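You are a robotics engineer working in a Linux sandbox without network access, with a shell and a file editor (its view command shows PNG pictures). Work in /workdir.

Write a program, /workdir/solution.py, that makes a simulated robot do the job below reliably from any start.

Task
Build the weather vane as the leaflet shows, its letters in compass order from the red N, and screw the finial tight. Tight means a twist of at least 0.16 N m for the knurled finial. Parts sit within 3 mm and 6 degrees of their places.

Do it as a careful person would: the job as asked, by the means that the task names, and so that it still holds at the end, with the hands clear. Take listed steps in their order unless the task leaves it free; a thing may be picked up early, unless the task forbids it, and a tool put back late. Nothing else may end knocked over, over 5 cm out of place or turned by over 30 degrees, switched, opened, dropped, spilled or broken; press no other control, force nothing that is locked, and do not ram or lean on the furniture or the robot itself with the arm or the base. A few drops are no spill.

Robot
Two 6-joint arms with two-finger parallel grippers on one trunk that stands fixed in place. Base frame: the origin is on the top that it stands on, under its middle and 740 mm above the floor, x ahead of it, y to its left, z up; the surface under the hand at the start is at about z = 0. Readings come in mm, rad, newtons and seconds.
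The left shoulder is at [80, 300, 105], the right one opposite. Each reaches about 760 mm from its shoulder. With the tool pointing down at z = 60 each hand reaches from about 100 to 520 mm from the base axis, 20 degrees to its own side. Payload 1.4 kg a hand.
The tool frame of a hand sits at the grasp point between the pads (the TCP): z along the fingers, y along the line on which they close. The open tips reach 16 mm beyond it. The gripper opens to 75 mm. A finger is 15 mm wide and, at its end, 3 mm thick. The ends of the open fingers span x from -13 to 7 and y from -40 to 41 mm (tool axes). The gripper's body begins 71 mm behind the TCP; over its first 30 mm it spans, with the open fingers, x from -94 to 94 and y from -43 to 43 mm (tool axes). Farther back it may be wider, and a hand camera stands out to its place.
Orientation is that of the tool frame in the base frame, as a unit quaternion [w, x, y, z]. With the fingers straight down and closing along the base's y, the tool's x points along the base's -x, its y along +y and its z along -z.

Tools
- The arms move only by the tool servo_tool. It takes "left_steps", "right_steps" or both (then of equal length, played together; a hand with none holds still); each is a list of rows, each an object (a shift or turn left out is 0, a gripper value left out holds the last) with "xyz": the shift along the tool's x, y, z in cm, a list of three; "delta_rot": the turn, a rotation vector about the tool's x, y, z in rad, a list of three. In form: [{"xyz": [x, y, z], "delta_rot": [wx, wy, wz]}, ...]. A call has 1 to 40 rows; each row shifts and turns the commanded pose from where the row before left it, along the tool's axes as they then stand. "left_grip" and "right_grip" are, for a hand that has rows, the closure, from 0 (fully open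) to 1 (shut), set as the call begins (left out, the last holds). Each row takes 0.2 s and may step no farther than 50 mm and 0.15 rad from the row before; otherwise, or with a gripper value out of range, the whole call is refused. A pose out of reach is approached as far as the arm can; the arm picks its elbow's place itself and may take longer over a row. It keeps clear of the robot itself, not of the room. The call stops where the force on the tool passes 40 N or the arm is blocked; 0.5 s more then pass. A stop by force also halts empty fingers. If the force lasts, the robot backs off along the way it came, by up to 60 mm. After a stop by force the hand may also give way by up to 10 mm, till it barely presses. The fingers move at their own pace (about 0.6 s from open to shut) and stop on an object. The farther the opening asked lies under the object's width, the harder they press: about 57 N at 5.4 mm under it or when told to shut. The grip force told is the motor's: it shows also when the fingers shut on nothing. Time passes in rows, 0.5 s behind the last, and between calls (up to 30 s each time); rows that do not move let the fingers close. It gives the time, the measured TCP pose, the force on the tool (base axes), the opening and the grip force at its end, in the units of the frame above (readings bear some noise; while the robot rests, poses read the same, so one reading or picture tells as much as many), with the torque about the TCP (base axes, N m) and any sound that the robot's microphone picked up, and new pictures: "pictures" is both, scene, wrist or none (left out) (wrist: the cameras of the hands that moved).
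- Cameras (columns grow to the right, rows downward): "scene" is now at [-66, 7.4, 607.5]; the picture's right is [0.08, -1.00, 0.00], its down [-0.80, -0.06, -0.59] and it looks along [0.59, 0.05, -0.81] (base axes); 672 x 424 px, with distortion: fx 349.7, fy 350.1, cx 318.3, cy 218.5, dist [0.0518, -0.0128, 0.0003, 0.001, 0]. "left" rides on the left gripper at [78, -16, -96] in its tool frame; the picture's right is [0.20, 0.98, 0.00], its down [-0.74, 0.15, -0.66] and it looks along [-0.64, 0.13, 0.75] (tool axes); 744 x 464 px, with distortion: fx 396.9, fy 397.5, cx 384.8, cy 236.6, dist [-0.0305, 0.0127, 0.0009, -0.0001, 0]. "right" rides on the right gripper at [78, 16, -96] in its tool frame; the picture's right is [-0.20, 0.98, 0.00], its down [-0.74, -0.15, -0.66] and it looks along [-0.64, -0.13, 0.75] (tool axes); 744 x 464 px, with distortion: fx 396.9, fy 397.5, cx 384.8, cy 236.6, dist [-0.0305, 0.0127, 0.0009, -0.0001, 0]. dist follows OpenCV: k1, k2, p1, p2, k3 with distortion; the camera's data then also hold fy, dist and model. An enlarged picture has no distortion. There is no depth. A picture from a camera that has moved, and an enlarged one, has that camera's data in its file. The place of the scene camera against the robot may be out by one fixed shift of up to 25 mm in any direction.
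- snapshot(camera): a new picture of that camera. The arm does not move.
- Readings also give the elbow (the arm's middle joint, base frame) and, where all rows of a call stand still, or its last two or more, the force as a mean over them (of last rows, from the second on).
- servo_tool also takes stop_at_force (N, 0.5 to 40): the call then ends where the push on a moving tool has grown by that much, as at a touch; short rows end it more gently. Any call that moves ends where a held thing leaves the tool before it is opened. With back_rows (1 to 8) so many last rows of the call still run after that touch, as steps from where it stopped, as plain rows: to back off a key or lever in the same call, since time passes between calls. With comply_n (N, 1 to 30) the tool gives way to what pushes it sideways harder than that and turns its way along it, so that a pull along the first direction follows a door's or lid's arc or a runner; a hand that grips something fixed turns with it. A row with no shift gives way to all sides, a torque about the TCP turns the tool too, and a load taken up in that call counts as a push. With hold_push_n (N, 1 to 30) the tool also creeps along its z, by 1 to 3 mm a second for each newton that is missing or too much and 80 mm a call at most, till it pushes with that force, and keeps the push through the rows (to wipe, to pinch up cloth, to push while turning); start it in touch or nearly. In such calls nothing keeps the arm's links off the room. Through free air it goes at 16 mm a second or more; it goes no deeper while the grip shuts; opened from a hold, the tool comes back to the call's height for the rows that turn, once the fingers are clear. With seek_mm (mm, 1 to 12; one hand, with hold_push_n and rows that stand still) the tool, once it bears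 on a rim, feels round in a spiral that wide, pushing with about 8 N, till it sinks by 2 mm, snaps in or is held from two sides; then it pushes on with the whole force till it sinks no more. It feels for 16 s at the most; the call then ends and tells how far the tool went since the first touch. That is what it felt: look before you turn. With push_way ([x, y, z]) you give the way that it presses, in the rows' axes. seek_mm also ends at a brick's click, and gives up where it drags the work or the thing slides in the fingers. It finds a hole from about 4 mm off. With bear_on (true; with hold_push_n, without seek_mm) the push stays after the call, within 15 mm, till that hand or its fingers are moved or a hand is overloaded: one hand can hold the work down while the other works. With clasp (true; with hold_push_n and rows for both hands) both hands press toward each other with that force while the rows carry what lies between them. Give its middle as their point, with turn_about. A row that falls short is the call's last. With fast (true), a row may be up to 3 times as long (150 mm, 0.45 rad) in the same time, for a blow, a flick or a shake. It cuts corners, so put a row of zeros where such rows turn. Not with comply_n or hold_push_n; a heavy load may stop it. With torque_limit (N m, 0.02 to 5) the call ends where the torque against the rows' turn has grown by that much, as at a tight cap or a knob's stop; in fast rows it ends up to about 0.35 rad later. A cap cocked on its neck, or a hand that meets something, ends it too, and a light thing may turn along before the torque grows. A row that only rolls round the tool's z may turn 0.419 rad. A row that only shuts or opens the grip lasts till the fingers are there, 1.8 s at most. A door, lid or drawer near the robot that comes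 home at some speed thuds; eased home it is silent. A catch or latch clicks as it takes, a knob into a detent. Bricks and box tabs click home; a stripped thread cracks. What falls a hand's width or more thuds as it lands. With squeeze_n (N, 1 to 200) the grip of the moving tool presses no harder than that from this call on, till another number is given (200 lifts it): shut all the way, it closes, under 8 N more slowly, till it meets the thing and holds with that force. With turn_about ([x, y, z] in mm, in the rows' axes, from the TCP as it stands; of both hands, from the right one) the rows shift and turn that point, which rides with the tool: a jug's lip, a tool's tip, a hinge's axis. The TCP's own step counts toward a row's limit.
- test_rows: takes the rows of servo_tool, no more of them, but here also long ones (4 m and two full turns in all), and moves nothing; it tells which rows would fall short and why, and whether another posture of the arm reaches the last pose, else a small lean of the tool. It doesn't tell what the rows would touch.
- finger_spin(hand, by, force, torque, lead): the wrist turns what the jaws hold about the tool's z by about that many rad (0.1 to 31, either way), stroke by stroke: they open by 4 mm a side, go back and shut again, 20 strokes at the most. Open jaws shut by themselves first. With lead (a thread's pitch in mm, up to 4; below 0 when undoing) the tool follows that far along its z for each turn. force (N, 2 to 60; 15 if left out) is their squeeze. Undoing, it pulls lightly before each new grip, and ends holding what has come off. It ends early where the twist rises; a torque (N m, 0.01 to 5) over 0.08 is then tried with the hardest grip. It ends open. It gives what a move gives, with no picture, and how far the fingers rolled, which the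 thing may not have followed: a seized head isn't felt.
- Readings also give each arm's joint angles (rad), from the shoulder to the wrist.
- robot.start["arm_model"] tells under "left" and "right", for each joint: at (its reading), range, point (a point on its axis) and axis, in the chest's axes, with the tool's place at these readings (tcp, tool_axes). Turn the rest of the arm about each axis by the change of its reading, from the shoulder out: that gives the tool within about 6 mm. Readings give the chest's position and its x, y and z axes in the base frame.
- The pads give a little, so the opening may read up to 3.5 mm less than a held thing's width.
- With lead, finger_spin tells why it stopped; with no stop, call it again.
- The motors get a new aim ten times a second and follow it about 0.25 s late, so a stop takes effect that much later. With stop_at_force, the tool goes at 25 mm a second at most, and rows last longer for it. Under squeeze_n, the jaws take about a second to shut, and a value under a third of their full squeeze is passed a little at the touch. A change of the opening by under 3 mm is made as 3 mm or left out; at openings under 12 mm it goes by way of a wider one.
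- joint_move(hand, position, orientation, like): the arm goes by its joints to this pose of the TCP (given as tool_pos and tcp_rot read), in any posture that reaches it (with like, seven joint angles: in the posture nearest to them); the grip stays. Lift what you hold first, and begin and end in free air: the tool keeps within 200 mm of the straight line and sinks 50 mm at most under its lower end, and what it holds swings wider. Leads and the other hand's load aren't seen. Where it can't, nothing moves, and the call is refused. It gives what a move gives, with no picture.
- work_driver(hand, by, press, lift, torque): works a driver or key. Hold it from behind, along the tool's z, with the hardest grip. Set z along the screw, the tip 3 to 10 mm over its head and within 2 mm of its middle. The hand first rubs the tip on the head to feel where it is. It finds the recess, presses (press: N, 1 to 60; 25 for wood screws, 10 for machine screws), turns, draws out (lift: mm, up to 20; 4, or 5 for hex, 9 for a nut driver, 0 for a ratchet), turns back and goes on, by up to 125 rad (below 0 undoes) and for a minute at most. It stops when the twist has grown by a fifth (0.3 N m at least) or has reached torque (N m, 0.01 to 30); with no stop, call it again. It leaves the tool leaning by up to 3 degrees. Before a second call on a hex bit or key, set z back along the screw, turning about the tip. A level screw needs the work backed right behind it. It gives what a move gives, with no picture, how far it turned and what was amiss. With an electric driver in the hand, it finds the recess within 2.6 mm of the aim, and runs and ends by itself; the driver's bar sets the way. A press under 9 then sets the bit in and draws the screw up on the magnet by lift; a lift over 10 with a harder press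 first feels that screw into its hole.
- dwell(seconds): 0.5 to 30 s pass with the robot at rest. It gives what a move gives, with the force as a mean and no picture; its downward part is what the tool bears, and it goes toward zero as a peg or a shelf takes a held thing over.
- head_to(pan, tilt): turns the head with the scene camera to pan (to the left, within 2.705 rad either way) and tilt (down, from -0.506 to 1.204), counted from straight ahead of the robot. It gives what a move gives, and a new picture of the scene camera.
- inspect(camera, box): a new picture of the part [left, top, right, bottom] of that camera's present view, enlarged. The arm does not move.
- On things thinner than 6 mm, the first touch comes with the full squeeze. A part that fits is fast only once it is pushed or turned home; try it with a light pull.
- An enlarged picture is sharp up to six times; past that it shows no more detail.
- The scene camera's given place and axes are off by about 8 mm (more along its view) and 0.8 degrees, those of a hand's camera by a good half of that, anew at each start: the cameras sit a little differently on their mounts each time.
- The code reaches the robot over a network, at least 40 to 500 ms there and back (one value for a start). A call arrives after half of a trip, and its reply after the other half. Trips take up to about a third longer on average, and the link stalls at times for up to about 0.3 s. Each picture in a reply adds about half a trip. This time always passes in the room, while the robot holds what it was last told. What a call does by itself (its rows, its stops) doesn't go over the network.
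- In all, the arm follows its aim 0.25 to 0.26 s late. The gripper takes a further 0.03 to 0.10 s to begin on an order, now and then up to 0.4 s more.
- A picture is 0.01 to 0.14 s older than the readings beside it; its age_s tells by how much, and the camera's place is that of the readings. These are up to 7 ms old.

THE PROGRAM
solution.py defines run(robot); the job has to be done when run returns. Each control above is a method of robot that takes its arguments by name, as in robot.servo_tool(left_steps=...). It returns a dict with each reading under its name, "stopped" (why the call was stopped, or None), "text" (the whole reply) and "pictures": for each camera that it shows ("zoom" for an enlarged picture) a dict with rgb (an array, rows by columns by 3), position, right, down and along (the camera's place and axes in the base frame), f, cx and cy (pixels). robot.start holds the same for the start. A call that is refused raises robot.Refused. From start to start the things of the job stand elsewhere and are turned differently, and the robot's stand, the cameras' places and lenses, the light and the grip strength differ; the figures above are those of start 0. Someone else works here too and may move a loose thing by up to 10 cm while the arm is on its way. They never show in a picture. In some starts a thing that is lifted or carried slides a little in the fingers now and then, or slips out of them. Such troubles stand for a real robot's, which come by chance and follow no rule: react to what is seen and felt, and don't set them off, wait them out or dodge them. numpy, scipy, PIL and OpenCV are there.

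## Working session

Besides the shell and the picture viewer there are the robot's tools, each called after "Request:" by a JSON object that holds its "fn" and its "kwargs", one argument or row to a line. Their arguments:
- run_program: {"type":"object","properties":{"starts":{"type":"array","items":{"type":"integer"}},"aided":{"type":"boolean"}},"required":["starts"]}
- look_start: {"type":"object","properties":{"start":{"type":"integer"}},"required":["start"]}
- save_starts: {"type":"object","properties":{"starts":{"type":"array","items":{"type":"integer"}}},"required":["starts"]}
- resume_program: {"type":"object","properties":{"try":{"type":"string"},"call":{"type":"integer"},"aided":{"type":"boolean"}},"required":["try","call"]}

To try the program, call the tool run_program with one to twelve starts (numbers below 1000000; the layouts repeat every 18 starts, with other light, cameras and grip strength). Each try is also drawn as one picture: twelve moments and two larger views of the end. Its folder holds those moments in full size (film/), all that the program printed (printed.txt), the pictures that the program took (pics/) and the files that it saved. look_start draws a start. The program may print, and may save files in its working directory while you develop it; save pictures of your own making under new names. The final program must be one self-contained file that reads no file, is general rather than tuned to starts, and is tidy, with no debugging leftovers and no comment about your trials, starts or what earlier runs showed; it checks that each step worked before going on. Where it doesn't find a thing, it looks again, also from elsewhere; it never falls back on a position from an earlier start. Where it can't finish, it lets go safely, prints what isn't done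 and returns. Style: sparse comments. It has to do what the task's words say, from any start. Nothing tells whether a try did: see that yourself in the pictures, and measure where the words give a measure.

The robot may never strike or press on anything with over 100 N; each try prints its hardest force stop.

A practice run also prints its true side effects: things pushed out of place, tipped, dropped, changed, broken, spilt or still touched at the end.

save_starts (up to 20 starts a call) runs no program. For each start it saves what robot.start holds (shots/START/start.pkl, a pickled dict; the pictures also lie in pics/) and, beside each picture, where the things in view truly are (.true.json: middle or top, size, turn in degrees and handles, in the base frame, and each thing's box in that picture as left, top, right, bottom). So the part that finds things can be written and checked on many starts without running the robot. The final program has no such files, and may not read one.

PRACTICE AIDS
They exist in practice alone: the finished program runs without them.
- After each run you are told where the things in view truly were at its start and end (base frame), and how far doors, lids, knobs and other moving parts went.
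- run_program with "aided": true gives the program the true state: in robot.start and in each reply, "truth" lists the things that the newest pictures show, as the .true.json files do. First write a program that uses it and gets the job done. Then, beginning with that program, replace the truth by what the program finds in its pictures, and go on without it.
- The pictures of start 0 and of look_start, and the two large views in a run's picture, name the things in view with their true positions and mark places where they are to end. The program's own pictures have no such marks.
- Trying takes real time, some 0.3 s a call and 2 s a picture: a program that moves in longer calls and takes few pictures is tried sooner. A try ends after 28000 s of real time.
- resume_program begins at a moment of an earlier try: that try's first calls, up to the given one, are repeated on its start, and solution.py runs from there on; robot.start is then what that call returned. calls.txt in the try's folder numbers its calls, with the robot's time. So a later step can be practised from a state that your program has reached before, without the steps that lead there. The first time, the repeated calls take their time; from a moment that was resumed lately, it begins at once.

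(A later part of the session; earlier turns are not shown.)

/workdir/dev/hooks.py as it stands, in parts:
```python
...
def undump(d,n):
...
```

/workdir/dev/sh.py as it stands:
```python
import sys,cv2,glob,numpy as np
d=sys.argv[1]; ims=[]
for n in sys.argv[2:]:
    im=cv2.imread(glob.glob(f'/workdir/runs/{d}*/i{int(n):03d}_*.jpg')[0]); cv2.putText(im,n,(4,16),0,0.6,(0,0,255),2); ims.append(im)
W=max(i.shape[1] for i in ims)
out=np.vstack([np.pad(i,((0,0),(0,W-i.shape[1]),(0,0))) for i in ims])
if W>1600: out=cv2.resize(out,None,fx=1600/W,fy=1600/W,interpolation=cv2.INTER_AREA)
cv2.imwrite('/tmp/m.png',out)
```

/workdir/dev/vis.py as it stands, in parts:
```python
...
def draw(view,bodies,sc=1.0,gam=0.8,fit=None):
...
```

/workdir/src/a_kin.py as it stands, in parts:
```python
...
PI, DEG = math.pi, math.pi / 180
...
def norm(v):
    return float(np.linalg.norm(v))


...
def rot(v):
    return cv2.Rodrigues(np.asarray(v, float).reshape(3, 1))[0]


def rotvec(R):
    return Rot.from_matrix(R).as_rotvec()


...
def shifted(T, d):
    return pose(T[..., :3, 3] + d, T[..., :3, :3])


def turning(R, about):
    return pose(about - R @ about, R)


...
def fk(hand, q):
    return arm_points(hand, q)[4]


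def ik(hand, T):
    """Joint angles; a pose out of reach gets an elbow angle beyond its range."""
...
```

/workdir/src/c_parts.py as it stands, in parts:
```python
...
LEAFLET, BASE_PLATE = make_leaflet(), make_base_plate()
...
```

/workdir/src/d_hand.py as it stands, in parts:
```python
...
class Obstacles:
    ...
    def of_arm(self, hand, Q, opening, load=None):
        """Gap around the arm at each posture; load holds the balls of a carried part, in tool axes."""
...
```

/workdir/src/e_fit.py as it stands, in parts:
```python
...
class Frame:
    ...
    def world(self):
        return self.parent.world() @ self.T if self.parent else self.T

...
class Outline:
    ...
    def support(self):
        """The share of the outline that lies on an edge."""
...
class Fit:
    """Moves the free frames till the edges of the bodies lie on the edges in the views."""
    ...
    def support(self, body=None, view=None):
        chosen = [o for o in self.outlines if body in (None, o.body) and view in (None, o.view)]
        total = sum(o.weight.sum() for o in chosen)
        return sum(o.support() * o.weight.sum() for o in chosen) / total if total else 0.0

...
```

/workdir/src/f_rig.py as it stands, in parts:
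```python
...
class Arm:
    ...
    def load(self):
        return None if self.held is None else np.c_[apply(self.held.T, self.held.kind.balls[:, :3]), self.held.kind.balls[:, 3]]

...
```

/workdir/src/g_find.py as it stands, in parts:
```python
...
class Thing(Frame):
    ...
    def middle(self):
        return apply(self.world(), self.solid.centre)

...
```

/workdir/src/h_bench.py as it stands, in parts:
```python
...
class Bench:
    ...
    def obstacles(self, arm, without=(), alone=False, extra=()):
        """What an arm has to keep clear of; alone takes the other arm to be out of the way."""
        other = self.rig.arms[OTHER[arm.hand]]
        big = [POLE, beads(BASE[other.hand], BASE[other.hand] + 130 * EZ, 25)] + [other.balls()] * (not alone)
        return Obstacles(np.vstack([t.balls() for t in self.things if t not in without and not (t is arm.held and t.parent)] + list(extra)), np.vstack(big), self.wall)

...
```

View /tmp/m.png

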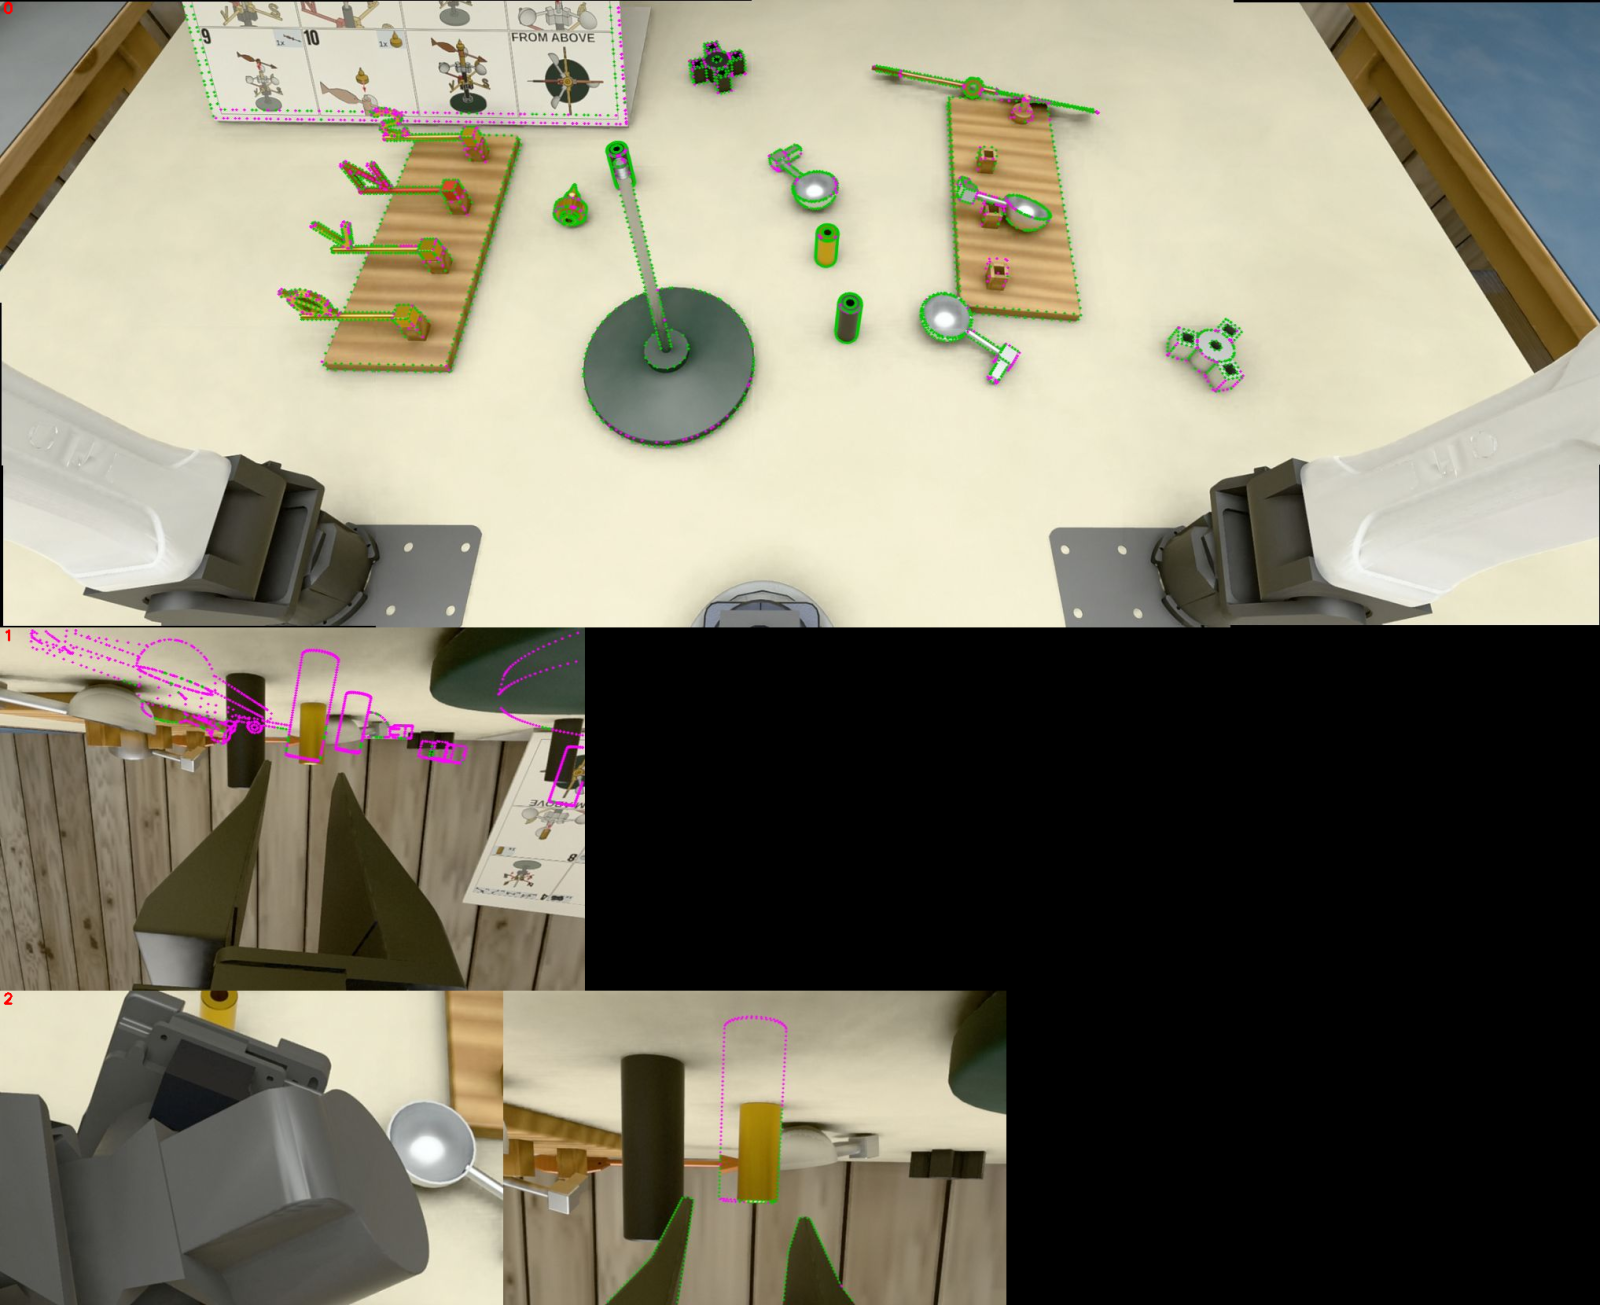

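```bash
cd /workdir; cat dev/d12.py; cat > /tmp/t.py <<'EOF'
exec(open('/workdir/dev/vis.py').read()); exec(open('/workdir/dev/hooks.py').read())
w,arms,views,bodies,loose,search,context=undump('026_start2',2)
a=arms[0]; print('read',a.read,'order',a.order,'q',a.q, 'errors',a.errors); print(a.frame.T, a.mount.T); print(w.rig.reply['text'][:900])
print(w.bench.obstacles(a,[bodies[0]]).of_arm(a.hand,a.q[None],a.opening))
print(a.mount.world()[:3,3])
EOF
python /tmp/t.py; sed -n 28,36p runs/026_start2/calls.txt; grep mount runs/026_start*/log.txt; ls runs/026_start2/film
```

```text
import sys; A=sys.argv[1:]; sys.argv=['x']
exec(open('/workdir/dev/d4.py').read())
ALL={k.name:k for k in KINDS+[LEAFLET]}
ims=[]
for a in A:
    k,ov,v=views_of(a); wall,cam,L=pickle.load(open(f'sv/found{a}.pkl','rb')); v.frame.T=inv(v.frame.parent.T)@cam
    th=[Thing(ALL[n],T) for n,T,q in L]; s=Sight(v,wall); im=draw(v,th,sc=1.5); 
    for x in truth_of(k):
        kd=kind_of(x['name']); e=min([(norm(t.middle()[:2]-x['centre'][:2]),abs(math.degrees(math.acos(np.clip(t.T[2,2],-1,1)))-x['tilt']),q[2]) for t,q in zip(th,L) if t.kind is kd] or [(99,0,0)])
        if e[0]>14 or e[1]>15 or e[2]<0.5:
            u=v.project(np.array(x['centre'],float)); r=int(max(45,kd.solid.radius*1.15/s.mm(u)))
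            c=lambda i,z=1:cv2.resize(cv2.getRectSubPix(i,(int(2*r*z),int(2*r*z)),tuple(map(float,u*z))),(200,200),interpolation=cv2.INTER_AREA)
            m=np.dstack([(s.colours[kd.colour]*200+s.table*55).astype(np.uint8)]*3)
            t=np.hstack([c((255*(v.rgb[:,:,::-1]/255.)**.8).astype(np.uint8)),c(im,1.5),c(m)]); cv2.putText(t,f"{a} {kd.name[:6]} t{x['tilt']} z{x['centre'][2]}",(2,12),0,0.45,(0,0,255)); ims.append(t)
mont(ims,3)
read [-1.46  0.11  2.21  0.18 -0.89 -0.81] order [-1.46  0.13  2.21  0.16 -0.91 -0.82] q [-1.46  0.11  2.21  0.18 -0.89 -0.81] errors []
[[ -0.47   0.32   0.82 211.  ]
 [  0.15   0.95  -0.29 -52.6 ]
 [ -0.87  -0.01  -0.5   66.5 ]
 [  0.     0.     0.     1.  ]] [[  0.2   -0.73  -0.65  76.51]
 [  0.98   0.14   0.13 -15.56]
 [ -0.    -0.66   0.75 -94.11]
 [  0.     0.     0.     1.  ]]
time_s: 66.6
left_tool_pos: [211.0, -52.6, 66.5]
left_tcp_rot: [0.493, 0.141, 0.854, -0.086]
left_ft_force: [0.7, -0.1, 2.3]
left_wrist_torque: [0.13, 0.05, -0.07]
left_gripper_width: 28.8
left_grip_force: 0.1
left_joint angles: [1.457, 0.106, 0.0, 2.204, 0.183, 2.466, 0.812]
left_elbow: [65.0, 251.9, 368.1]
right_tool_pos: [-8.4, -640.9, 276.6]
right_tcp_rot: [0.168, 0.739, 0.616, -0.216]
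right_ft_force: [1.5, 2.6, -2.7]
right_wrist_torque: [-0.07, 0.0, 0.0]
right_gripper_width: 75.0
right_grip_force: 0.1
right_joint angles: [-1.761, 0.099, 0.0, 1.14, 1.349, 1.585, -0.012]
right_elbow: [51.0, -346.0, 368.0]
left joints allow a turn about the tool's z of: [2.269, -1.222]
chest position: [0.0, 0.2, 105.0]
chest axes: [[1.0, 0.0, 0.0], [0.0, 1.0, 0.0], [0.0, 0.0, 1.0]]
head pan, tilt: [0.0, 0.902]
[13.84]
[ 92.66 -28.59  47.24]
28 28.3 s inspect
29 28.4 s inspect
30 28.6 s inspect
31 65.2 s servo_tool
32 66.6 s servo_tool
33 66.7 s inspect
34 67.2 s inspect
35 67.3 s inspect
36 76.6 s servo_tool
runs/026_start0/log.txt:3s c7 i0 mount left 0.97 [82.8 -15 -96.6]
runs/026_start0/log.txt:8s c15 i0 mount right 0.99 [81.8 17.9 -96.4]
runs/026_start2/log.txt:3s c7 i0 mount left 0.98 [76.5 -15.6 -94.1]
runs/026_start2/log.txt:7s c15 i0 mount right 0.99 [80.2 14.6 -95]
00_0s.png
01_25s.png
02_77s.png
03_111s.png
04_135s.png
05_174s.png
06_215s.png
07_265s.png
08_315s.png
09_390s.png
10_458s.png
11_564s.png
```

```bash
cd /workdir; cat >> /tmp/t.py <<'EOF'
import glob
print(sorted(glob.glob('runs/026_start2/pics/*'))[:6], len(glob.glob('runs/026_start2/pics/*')))
v=views[1]; b=w.bench; start=a.frame.T
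near=[t for t in b.things if t.kind is not LEAFLET and norm(t.middle()-v.frame.world()[:3,3])<600]
res=[]
eye=v.frame.world()
for dx in (-40,-30,-20,20,30,40):
  for roll in (-7,0,7):
    a.frame.T=shifted(turning(rot(eye[:3,2]*roll*DEG),eye[:3,3])@start,eye[:3,0]*dx)
    fit=Fit([v],near,search=20,reaches=(7,5,3.5,2.5,1.8,1),most=110,loose={a.frame:(15,15,15,5,5,5)})
    res.append((fit.support(),a.frame.T))
res.sort(key=lambda r:-r[0])
for s,T in res[:4]: print(s,T[:3,3]-start[:3,3],rotvec(T[:3,:3]@start[:3,:3].T)/DEG,(ik('left',T)-a.read)/DEG)
a.frame.T=res[0][1]; cv2.imwrite('/tmp/m.png',draw(v,near))
EOF
python /tmp/t.py | tail -6; sed -n 111,160p src/a_kin.py
```

```text
[ 92.66 -28.59  47.24]
['runs/026_start2/pics/000_left.json', 'runs/026_start2/pics/000_left.png', 'runs/026_start2/pics/000_right.json', 'runs/026_start2/pics/000_right.png', 'runs/026_start2/pics/000_scene.json', 'runs/026_start2/pics/000_scene.png'] 680
0.42988596769518045 [ 18.82  21.9  -11.98] [ 6.61 -2.28 -0.94] [ 2.92 -0.08  3.41 -3.36 -0.2   8.01]
0.39643493419099063 [ 17.42  22.12 -14.26] [ 6.61 -2.69 -0.76] [ 2.49  0.3   3.79 -3.9  -0.89  7.64]
0.37244909039928725 [ 17.57  22.2  -11.5 ] [ 6.46 -2.19 -0.79] [ 2.72 -0.22  3.35 -2.85 -0.33  7.44]
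0.25820296206965776 [ -3.73 -11.23  -0.8 ] [ 7.28 -0.14  3.62] [ -1.61   8.49 -13.05  17.17  -3.43  -6.72]
    return [a.ravel() for a in np.meshgrid(*axes, indexing='ij')]


# ---------------------------------------------------------------- arm kinematics

BASE = {hand: vec(60, 300 * s, 0) for hand, s in SIDE.items()}
SHOULDER_R, SHOULDER_Z = 20.0, 104.9
UPPER, FORE, FORE_BEND, WRIST = 264.05, 252.25, 0.2400, 73.9
TCP_IN_WRIST = vec(44.0, 0.0, 166.35)
Q_LOW = vec(-2.583, -1.536, FORE_BEND + 0.2, -1.536, -1.536, -2.059)
Q_HIGH = vec(2.583, 2.059, 3.054, 1.536, 1.536, 2.059)


def arm_points(hand, q):
    """Shoulder, elbow, wrist pitch joint, the wrist's pose before its yaw and roll, and the tool's pose."""
    q0, q1, q2, q3, q4, q5 = np.moveaxis(q, -1, 0)
    A = rz(q0)
    s = BASE[hand] + A @ vec(SHOULDER_R, 0, SHOULDER_Z)
    e = s + (A @ ry(q1))[..., 2] * UPPER
    w = e + (A @ ry(q1 + q2 - FORE_BEND))[..., 2] * FORE
    H = A @ ry(q1 + q2 + q3)
    c = w + H[..., 2] * WRIST
    R = H @ rx(q4) @ rz(q5)
    return s, e, w, pose(c, H), pose(c + R @ TCP_IN_WRIST, R)


def fk(hand, q):
    return arm_points(hand, q)[4]


def ik(hand, T):
    """Joint angles; a pose out of reach gets an elbow angle beyond its range."""
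    R = T[..., :3, :3]
    c = T[..., :3, 3] - R @ TCP_IN_WRIST - BASE[hand]
    q0 = heading(c)
    M = rz(-q0) @ R
    pitch = wrap(np.arctan2(M[..., 0, 2], M[..., 2, 2]) - 2.6) + 2.6
    r = np.hypot(c[..., 0], c[..., 1]) - SHOULDER_R - WRIST * np.sin(pitch)
    z = c[..., 2] - SHOULDER_Z - WRIST * np.cos(pitch)
    b = np.arccos(np.clip((r * r + z * z - UPPER ** 2 - FORE ** 2) / (2 * UPPER * FORE), -1, 1))
    q1 = np.arctan2(r, z) - np.arctan2(FORE * np.sin(b), UPPER + FORE * np.cos(b))
    q2 = b + FORE_BEND
    q4 = -np.arcsin(np.clip(M[..., 1, 2], -1, 1))
    return np.stack([q0, q1, q2, pitch - q1 - q2, q4, np.arctan2(M[..., 1, 0], M[..., 1, 1])], -1)


def joint_margin(q):
    """Angle to the nearest joint limit; near the wrist's lock and the base's axis it counts for less."""
    margin = np.minimum(q - Q_LOW, Q_HIGH - q).min(-1)
    pitch = q[..., 1:4].sum(-1)
```

View /tmp/m.png

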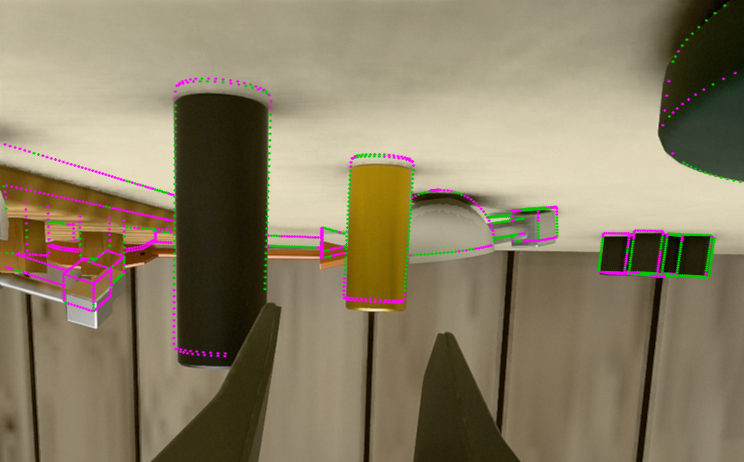

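```bash
cd /workdir; cat > /tmp/t.py <<'EOF'
exec(open('/workdir/dev/vis.py').read())
for d in ('026_start2','026_start0','021_start4'):
    f=max(glob.glob(f'runs/{d}/ck*.pkl'),key=lambda s:int(s.split('ck')[-1][:-4])); st=pickle.load(open(f,'rb'))
    for h,a in st['arms'].items():
        print(d,h)
        for q,e in a['errors'][:14]:
            A,B=fk(h,q),fk(h,q+e)
            print('  ',q,np.round(e/DEG,1),np.round(B[:3,3]-A[:3,3]),np.round(rotvec(A[:3,:3].T@B[:3,:3])/DEG,1))
EOF
python /tmp/t.py
```

```text
026_start2 left
   [ 0.6   0.18  2.02  1.22  0.48 -0.94] [-2.5  3.5 -3.5  3.9 -0.7 -0.4] [ 3. -8.  2.] [-4.5  1.5  0. ]
   [-0.25 -0.51  2.39  1.06  0.55 -1.93] [ 1.6  5.  -1.5  2.5 -1.8  4.7] [  1.   8. -13.] [-3.6 -3.3  0.3]
   [ 0.11 -0.41  2.41  0.51 -0.14 -1.53] [-0.9  5.7 -2.   1.3 -1.5  2.5] [  1.  -0. -20.] [-4.9 -0.7  4. ]
   [-0.53 -0.33  2.26  0.55  0.43 -0.73] [ 1.8  4.7 -2.3  4.1 -0.9  4.9] [  6.  13. -19.] [-4.9  3.   0.9]
   [-0.53 -0.57  2.16  1.09  0.49  0.84] [ 2.4  3.9 -1.   4.  -0.8  6.1] [  3.  13. -12.] [2.9 4.6 0.9]
026_start2 right
   [ 0.59  0.    2.05  0.91 -0.53 -1.25] [ 1.  -1.5  1.1 -1.7  1.9  2.7] [-0. -0.  1.] [1.9 1.1 0.8]
   [ 1.42 -0.32  2.56  0.37  0.93  0.93] [ 2.3  0.2 -0.2  1.2  2.6  4.1] [-5.  3.  4.] [ 0.  -1.8  2.1]
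   [ 1.21 -0.38  2.57  0.17  0.74  0.57] [ 2.6 -0.1 -0.6  1.9  3.   4.2] [-7.  3.  3.] [ 0.7 -0.9  2. ]
   [ 1.28 -0.09  1.54  0.71  0.4   0.26] [ 2.3  0.3 -0.4 -0.1  2.8  1.8] [-9.  5.  3.] [ 0.7 -1.   0.8]
   [ 0.89  0.04  1.39  0.9  -0.81 -0.6 ] [ 2.3 -0.  -0.9  0.3  4.4  1.4] [-4.  4. -0.] [ 1.8  2.1 -0.2]
   [ 0.89 -0.01  1.66  0.69 -0.81 -0.61] [ 2.  -0.1 -0.6  0.5  3.8  1.2] [-4.  3. -1.] [1.5 2.  0. ]
   [ 0.89 -0.06  1.86  0.47 -0.82 -0.6 ] [ 1.7 -0.3 -0.6  0.7  3.4  1.3] [-3.  2.  0.] [1.4 1.7 0.4]
   [ 0.87  0.1   2.29 -0.14 -0.85 -0.57] [ 1.4 -1.2  0.9 -0.6  2.6  1.5] [-5.  1.  1.] [1.3 0.9 0.3]
   [0.68 0.79 1.2  0.41 0.24 0.23] [ 0.8 -0.8  1.1 -0.8  2.   2. ] [-3.  3.  3.] [ 1.2 -0.9  1.5]
   [ 0.95  0.01  1.42  1.01 -0.53 -0.51] [ 2.2 -0.3  0.5 -1.6  4.1  3.2] [-3.  5. -1.] [2.6 0.8 1.1]
   [ 0.97 -0.01  2.1   0.34 -0.5  -0.47] [ 1.  -1.4  1.4 -1.5  2.2  1.6] [-2. -1.  1.] [ 1.8 -0.1  0.2]
   [ 0.33 -0.06  1.89  1.16 -0.98 -1.4 ] [-0.3 -1.   0.6 -0.4  1.1  0.1] [ 0. -4. -0.] [ 0.9  1.  -0.4]
   [ 1.41  0.22  1.57  0.84  0.17 -0.87] [ 1.6  0.1  1.  -1.9  2.4  2. ] [-6.  4. -2.] [1.8 0.5 0.8]
026_start0 left
   [ 0.07 -0.24  2.47  0.18  0.85  0.74] [ 0.5  0.5 -1.4  3.  -0.2 -0.9] [-2.  3.  0.] [ 0.3  1.1 -2.7]
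   [-0.29  0.02  2.32 -0.05  0.77  0.59] [ 0.4  0.2 -0.8  2.2 -0.3 -1.6] [-1.  3. -2.] [-0.1  1.1 -2.9]
   [ 0.17 -0.43  2.59  0.33  0.59  0.68] [ 1.1  2.3 -1.   0.7  0.9 -0.6] [ 1.  3. -4.] [ 0.9  0.7 -2.5]
   [-0.71 -0.1   1.52  0.9  -0.4  -0.33] [-1.5  2.  -2.5  4.  -4.1 -6.1] [-3. -0. -3.] [-3.8  1.4 -3.6]
   [-0.29  0.02  1.41  1.08  0.64  0.74] [ 0.1  0.8 -1.2  1.8 -0.5 -1.7] [-2.  2. -2.] [ 0.3  1.2 -2.6]
   [-0.3  -0.01  2.1   0.43  0.65  0.75] [ 0.9  0.9 -1.2  2.4  0.8 -0.3] [-1.  4. -1.] [ 1.   0.7 -2.2]
   [ 1.01 -0.41  2.47  0.64  0.59 -0.37] [ 0.9  2.1 -0.4 -0.4  2.4 -1.3] [4. 1. 0.] [ 1.7  1.3 -2.7]
   [-0.25  0.13  1.94  0.38  0.38 -0.79] [ 1.2  0.9 -1.3  2.   1.7 -0.5] [1. 4. 0.] [-0.2  1.5 -2. ]
   [-0.97  0.1   1.97  0.66 -0.97 -1.09] [ 0.1 -0.7  2.2 -1.9 -0.2  0.2] [-1.  4. -5.] [ 0.  -0.3 -0.2]
   [-0.76  0.53  1.17  1.14 -0.31  0.34] [ 0.3  0.9 -1.1  1.7  0.4 -1. ] [-2.  3. -3.] [ 0.8  1.4 -0.9]
   [-0.41 -0.13  2.21  0.31 -0.23 -1.44] [ 1.1 -0.1  0.   0.6  1.6 -0.7] [-1.  3. -1.] [-0.6  1.  -1.3]
   [ 0.47 -0.2   2.38  0.28  0.31 -0.89] [ 1.4  1.2 -0.7  0.5  2.3 -1.2] [1. 2. 0.] [ 0.4  1.5 -2.5]
   [-0.24  0.37  1.61  0.68  0.61 -0.41] [ 0.8  1.3 -2.   2.7  1.6 -0. ] [0. 3. 2.] [ 0.6  1.6 -1.7]
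   [-0.94 -0.3   2.28  0.39 -0.68 -0.65] [ 0.7 -0.7  1.   0.1  1.5 -0.1] [-3.  3. -4.] [ 0.4  1.1 -0.2]
026_start0 right
   [0.67 0.93 1.01 0.44 0.23 0.21] [ 0.4 -0.2  0.4 -0.2  1.2  2.8] [-2.  2.  1.] [ 0.9 -0.3  2.6]
   [0.66 1.   0.75 0.64 0.22 0.2 ] [ 0.4 -0.6  1.2 -0.6  1.2  2.9] [-3.  2. -0.] [ 0.9 -0.2  2.6]
   [1.15 0.73 1.32 0.32 0.18 0.15] [0.5 0.2 0.1 0.1 1.4 2.6] [-3.  0. -3.] [1.1 0.2 2.1]
   [ 0.33 -0.05  1.31  1.2  -0.7  -0.7 ] [-0.7  1.  -2.2  2.3 -0.4  0.1] [-0. -3.  3.] [-0.3  0.4  1.2]
   [ 0.51 -0.27  1.56  0.95 -0.45 -0.37] [ 0.4 -1.4  0.5  0.5  1.3  1.1] [-6. -4.  2.] [1.  0.2 0.7]
   [ 0.75 -0.01  2.25 -0.18 -0.26 -0.17] [ 0.6 -0.9 -0.6  2.3  2.   2.2] [-3. -2.  3.] [1.3 1.1 2.1]
   [ 0.19  0.46  1.27  1.24 -0.96 -1.39] [-0.8 -1.3  1.8 -0.6  0.4  1.6] [-3. -7. -1.] [0.8 0.4 2. ]
   [ 0.56  0.18  1.92  0.22 -0.73 -0.64] [ 0.4 -0.7 -0.2  1.1  2.2  2. ] [-1. -2.  1.] [1.3 1.4 2. ]
   [ 0.52  0.48  1.26  1.03 -0.77 -1.11] [ 0.2  0.1 -0.7  0.7  1.1  1.7] [-1. -1.  1.] [0.3 1.  1.6]
021_start4 left
   [-0.54 -0.58  2.56  0.47  0.48  0.51] [-0.2 -1.3  0.   0.9 -0.1  0.7] [-2.  1.  3.] [-0.1 -0.2  0.9]
   [-0.69  0.63  1.18  0.55  0.2   0.19] [ 0.2 -0.6  1.  -0.7  0.5  0.8] [-0.  1.  1.] [ 0.3 -0.4  0.7]
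   [-0.17 -0.07  2.21  0.55  0.68  0.87] [-0.9 -2.   0.3  0.5 -2.2 -0.1] [-2.  1.  5.] [-1.4  1.1  1.3]
   [-0.34 -0.32  2.39  0.52  0.58  0.7 ] [-0.7 -1.6  0.   0.8 -0.9 -0.1] [-3.  0.  5.] [-0.6  0.1  0.8]
   [-0.86  0.41  1.7  -0.03 -0.3  -0.13] [-0.3 -1.1  2.9 -3.1  0.3  1.3] [-4.  1. -1.] [ 0.7 -1.2  1. ]
   [-1.02  0.79  1.23  0.15 -0.97 -0.52] [-0.1 -0.5  2.  -2.9  0.8  1.2] [-1. -2. -3.] [ 1.2 -0.3  0.1]
   [-0.08  0.13  1.98  0.62  0.71  0.98] [-0.5 -1.9  0.7  0.2 -1.4  0.3] [-3.  1.  6.] [-1.1  0.8  1.2]
   [-0.77  0.6   1.25  0.5  -0.06 -0.1 ] [-0.1 -0.5  1.1 -0.9  0.4  0.7] [-2. -0. -1.] [ 0.5 -0.2  0.7]
   [-1.04  0.16  1.96  0.69 -0.04 -1.53] [-0.4 -1.1  1.5 -1.1 -0.1  0.1] [-4.  1.  0.] [0.7 0.  0.5]
   [-0.87  0.52  1.58 -0.19 -0.38  1.34] [-0.3 -0.1  0.5 -0.7 -0.3  0.6] [-2. -1.  0.] [-0.3 -0.1  0.6]
   [-0.81  0.49  1.3   0.27 -0.2  -0.15] [-0.2 -0.3  0.3  0.   0.4  0.8] [-3. -1.  1.] [0.6 0.1 0.9]
   [-1.07  0.83  0.83  0.65 -1.08 -0.68] [ 0.3 -0.3 -0.1  1.   2.2 -2. ] [-0. -2. -3.] [ 1.2  1.7 -1.5]
   [-0.28  0.44  1.02  1.08  0.81  0.84] [ 0.1 -0.5 -0.6  0.6 -0.3  0.4] [-1.  2.  6.] [-0.6  0.   0.7]
   [-0.26  0.21  1.    1.21  0.66  0.6 ] [ 0.  -2.5  3.4 -2.4  0.2 -0.5] [-5.  1.  2.] [-0.5 -1.1  0.4]
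021_start4 right
   [0.89 0.25 2.   0.1  0.76 0.59] [ 0.4 -0.1 -0.4  1.   0.3  0.4] [-2.  1.  1.] [ 0.1  0.1 -0.1]
   [ 0.45  0.24  2.08 -0.2   0.32  0.19] [ 0.2 -0.1 -0.7  1.3  1.3  0.9] [-0. -2.  2.] [1.2 0.3 0.6]
   [ 0.72  0.05  1.96  1.16  0.2  -1.52] [ 0.7 -0.1  0.  -0.1  0.8  1.2] [-1.  1.  2.] [0.4 0.8 0.6]
   [ 0.69  0.38  1.58  1.18 -0.22  1.59] [ 0.5 -0.2  0.3 -0.3  0.7  0.6] [-1.  1. -1.] [-0.1 -0.6  0.1]
   [ 0.46 -0.31  2.54  0.13  0.34  0.33] [ 0.2 -0.9 -0.   0.9  0.1  0.1] [-2. -0.  2.] [-0.1 -0.  -0. ]
   [-0.34 -0.04  1.88  0.95 -0.9  -1.14] [-1.1  1.1 -2.3  3.3 -0.3 -2.7] [-0. -6.  4.] [-0.4  0.3 -0.4]
   [ 0.64  0.07  2.11  0.38 -0.81 -0.81] [ 0.7 -0.1 -0.9  1.8  2.  -0.1] [-0. -1.  0.] [0.5 1.8 0. ]
   [1.04 0.06 2.13 0.55 0.68 0.95] [ 0.4  0.2 -0.5  0.8  0.5  0.9] [-1.  1.  1.] [ 0.3 -0.2  0.3]
   [0.36 0.18 1.6  0.57 0.04 0.05] [ 0.7  0.1 -0.5  0.6  2.2  0.7] [-0. -0.  1.] [1.7 0.1 0.2]
   [-0.93  0.01  2.06  1.15 -0.55 -1.78] [-1.   0.7 -1.   0.8 -0.6 -1.8] [ 0. -5.  2.] [ 0.3 -0.6 -0.7]
   [ 0.71  0.16  1.9   1.18 -0.58 -1.75] [-0.1  0.3 -0.7  0.5  0.7  0.2] [ 3. -1.  1.] [-0.2  0.7  0.4]
   [-0.23  0.81  0.92  1.14 -0.51 -1.13] [-0.2  0.7 -1.7  0.8 -0.  -0.2] [ 2. -2.  2.] [ 0.2 -0.  -0.1]
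   [-0.43 -0.29  1.78  1.16 -0.86 -0.98] [-1.8  1.5 -2.8  3.8 -0.6 -3.5] [-2. -8.  5.] [-0.2  0.4 -0.6]
   [ 0.1   0.78  1.08  0.97  0.13 -1.07] [ 0.3  0.5 -0.4 -0.3  1.1  0.9] [ 2.  0. -1.] [0.8 0.8 0.7]
```

```bash
cd /workdir; grep -E " i(3[1-8]) " runs/026_start0/log.txt | cut -c1-330; python dev/sh.py 026_start0 33 36 37 59
```

```text
147s c131 i31 measure ((four-w (1.00/13 0.86/129 0.80/314)) (foot (1.00/76 0.73/119 0.50/95)) (long s (0.00/0 0.00/0 0.00/0))) ([-4.4 -3.39 -1.41 4.12] [0.08 -0.22 1.82 0.28] [1.9 0.31 -0 0] [-0.5 -0.36 0.46 2.78])
147s c131 i32 off [8.67 3.02 6.92] [-0.97 -2.27 0.85] [0.24 0.23 0.27]
150s c135 i32 measure ((four-w (0.79/25 0.85/131 0.90/317)) (foot (1.00/65 0.67/94 0.45/89)) (long s (0.00/0 0.00/0 0.00/0))) ([-0.62 -0.8 0.11 1.23] [0.16 0.14 -0.21 0.18] [-0.04 0.01 -0 0] [0.11 -0.17 0.11 1.09])
150s c135 i33 off [1.65 1.91 4.4] [-0.71 0.09 -0.66] [0.22 0.16 0.74]
154s c139 i33 measure ((four-w (0.91/25 0.81/134 0.86/313)) (foot (1.00/67 0.55/96 0.43/89)) (long s (0.00/0 0.00/0 0.00/0))) ([-0.08 0.01 0.34 0.41] [0.16 -0.12 0.04 0.1] [-0.07 -0.08 -0 0] [0.03 -0.06 -0.02 0.26])
154s c139 i34 off [-0.31 0.8 4.67] [-0.15 0.18 -0.22] [0.2 0.16 0.34]
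157s c143 i34 measure ((four-w (1.00/12 0.79/134 0.62/310)) (foot (1.00/69 0.73/98 0.42/99)) (long s (0.00/0 0.00/0 0.00/0))) ([0.44 0.47 0.38 0.11] [0 0.41 0.02 0.35] [-0.01 0.05 0 0] [0 -0.01 -0.03 0.2])
157s c143 i35 off [-2.47 1.28 4.12] [0.81 1.78 -0.34] [0.25 0.16 0.31]
161s c147 i35 measure ((four-w (1.00/12 0.85/134 0.86/233)) (foot (1.00/80 0.50/100 0.35/93)) (long s (0.00/0 0.00/0 0.00/0))) ([-2.69 -1.33 0.93 0.93] [-0.48 -0.27 0.13 0.38] [0.01 0 -0 0] [0 0.01 0.09 0.29])
161s c147 i36 off [2.15 0.42 13.3] [0.36 -0.38 0.38] [0.3 0.24 0.3]
165s c151 i36 measure ((four-w (0.89/25 0.84/140 0.90/313)) (foot (1.00/70 0.60/100 0.37/93)) (long s (0.00/0 0.00/0 0.00/0))) ([0.92 0.57 0.01 0.34] [0.35 -0.15 0.54 0.07] [0.51 0.11 0 0] [0.01 0.01 -0.05 0.15])
165s c151 i37 off [-0.06 -0.38 5.32] [-0.02 0.12 -0.13] [0.25 0.18 0.26]
168s c155 i37 measure ((four-w (1.00/4 0.80/140 0.72/306)) (foot (1.00/69 0.68/105 0.45/99)) (long s (0.00/0 0.00/0 0.00/0))) ([-0.29 2.08 0.22 1.25] [-0.15 1.05 0.35 0.2] [0.8 0.14 0 0] [-0.12 -0.05 -0.03 0.47])
168s c155 i38 off [-0.89 -0.47 5.31] [2.48 2.75 -0] [0.25 0.18 0.25]
173s c159 i38 measure ((four-w (0.50/25 0.84/134 0.74/239)) (foot (1.00/83 0.83/108 0.44/96)) (long s (0.00/0 0.00/0 0.00/0))) ([3.98 0.47 -2.57 1.44] [1.37 0.66 -0.83 0.86] [3.23 0.65 0 0] [0.02 0.01 0.03 0.24])
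```

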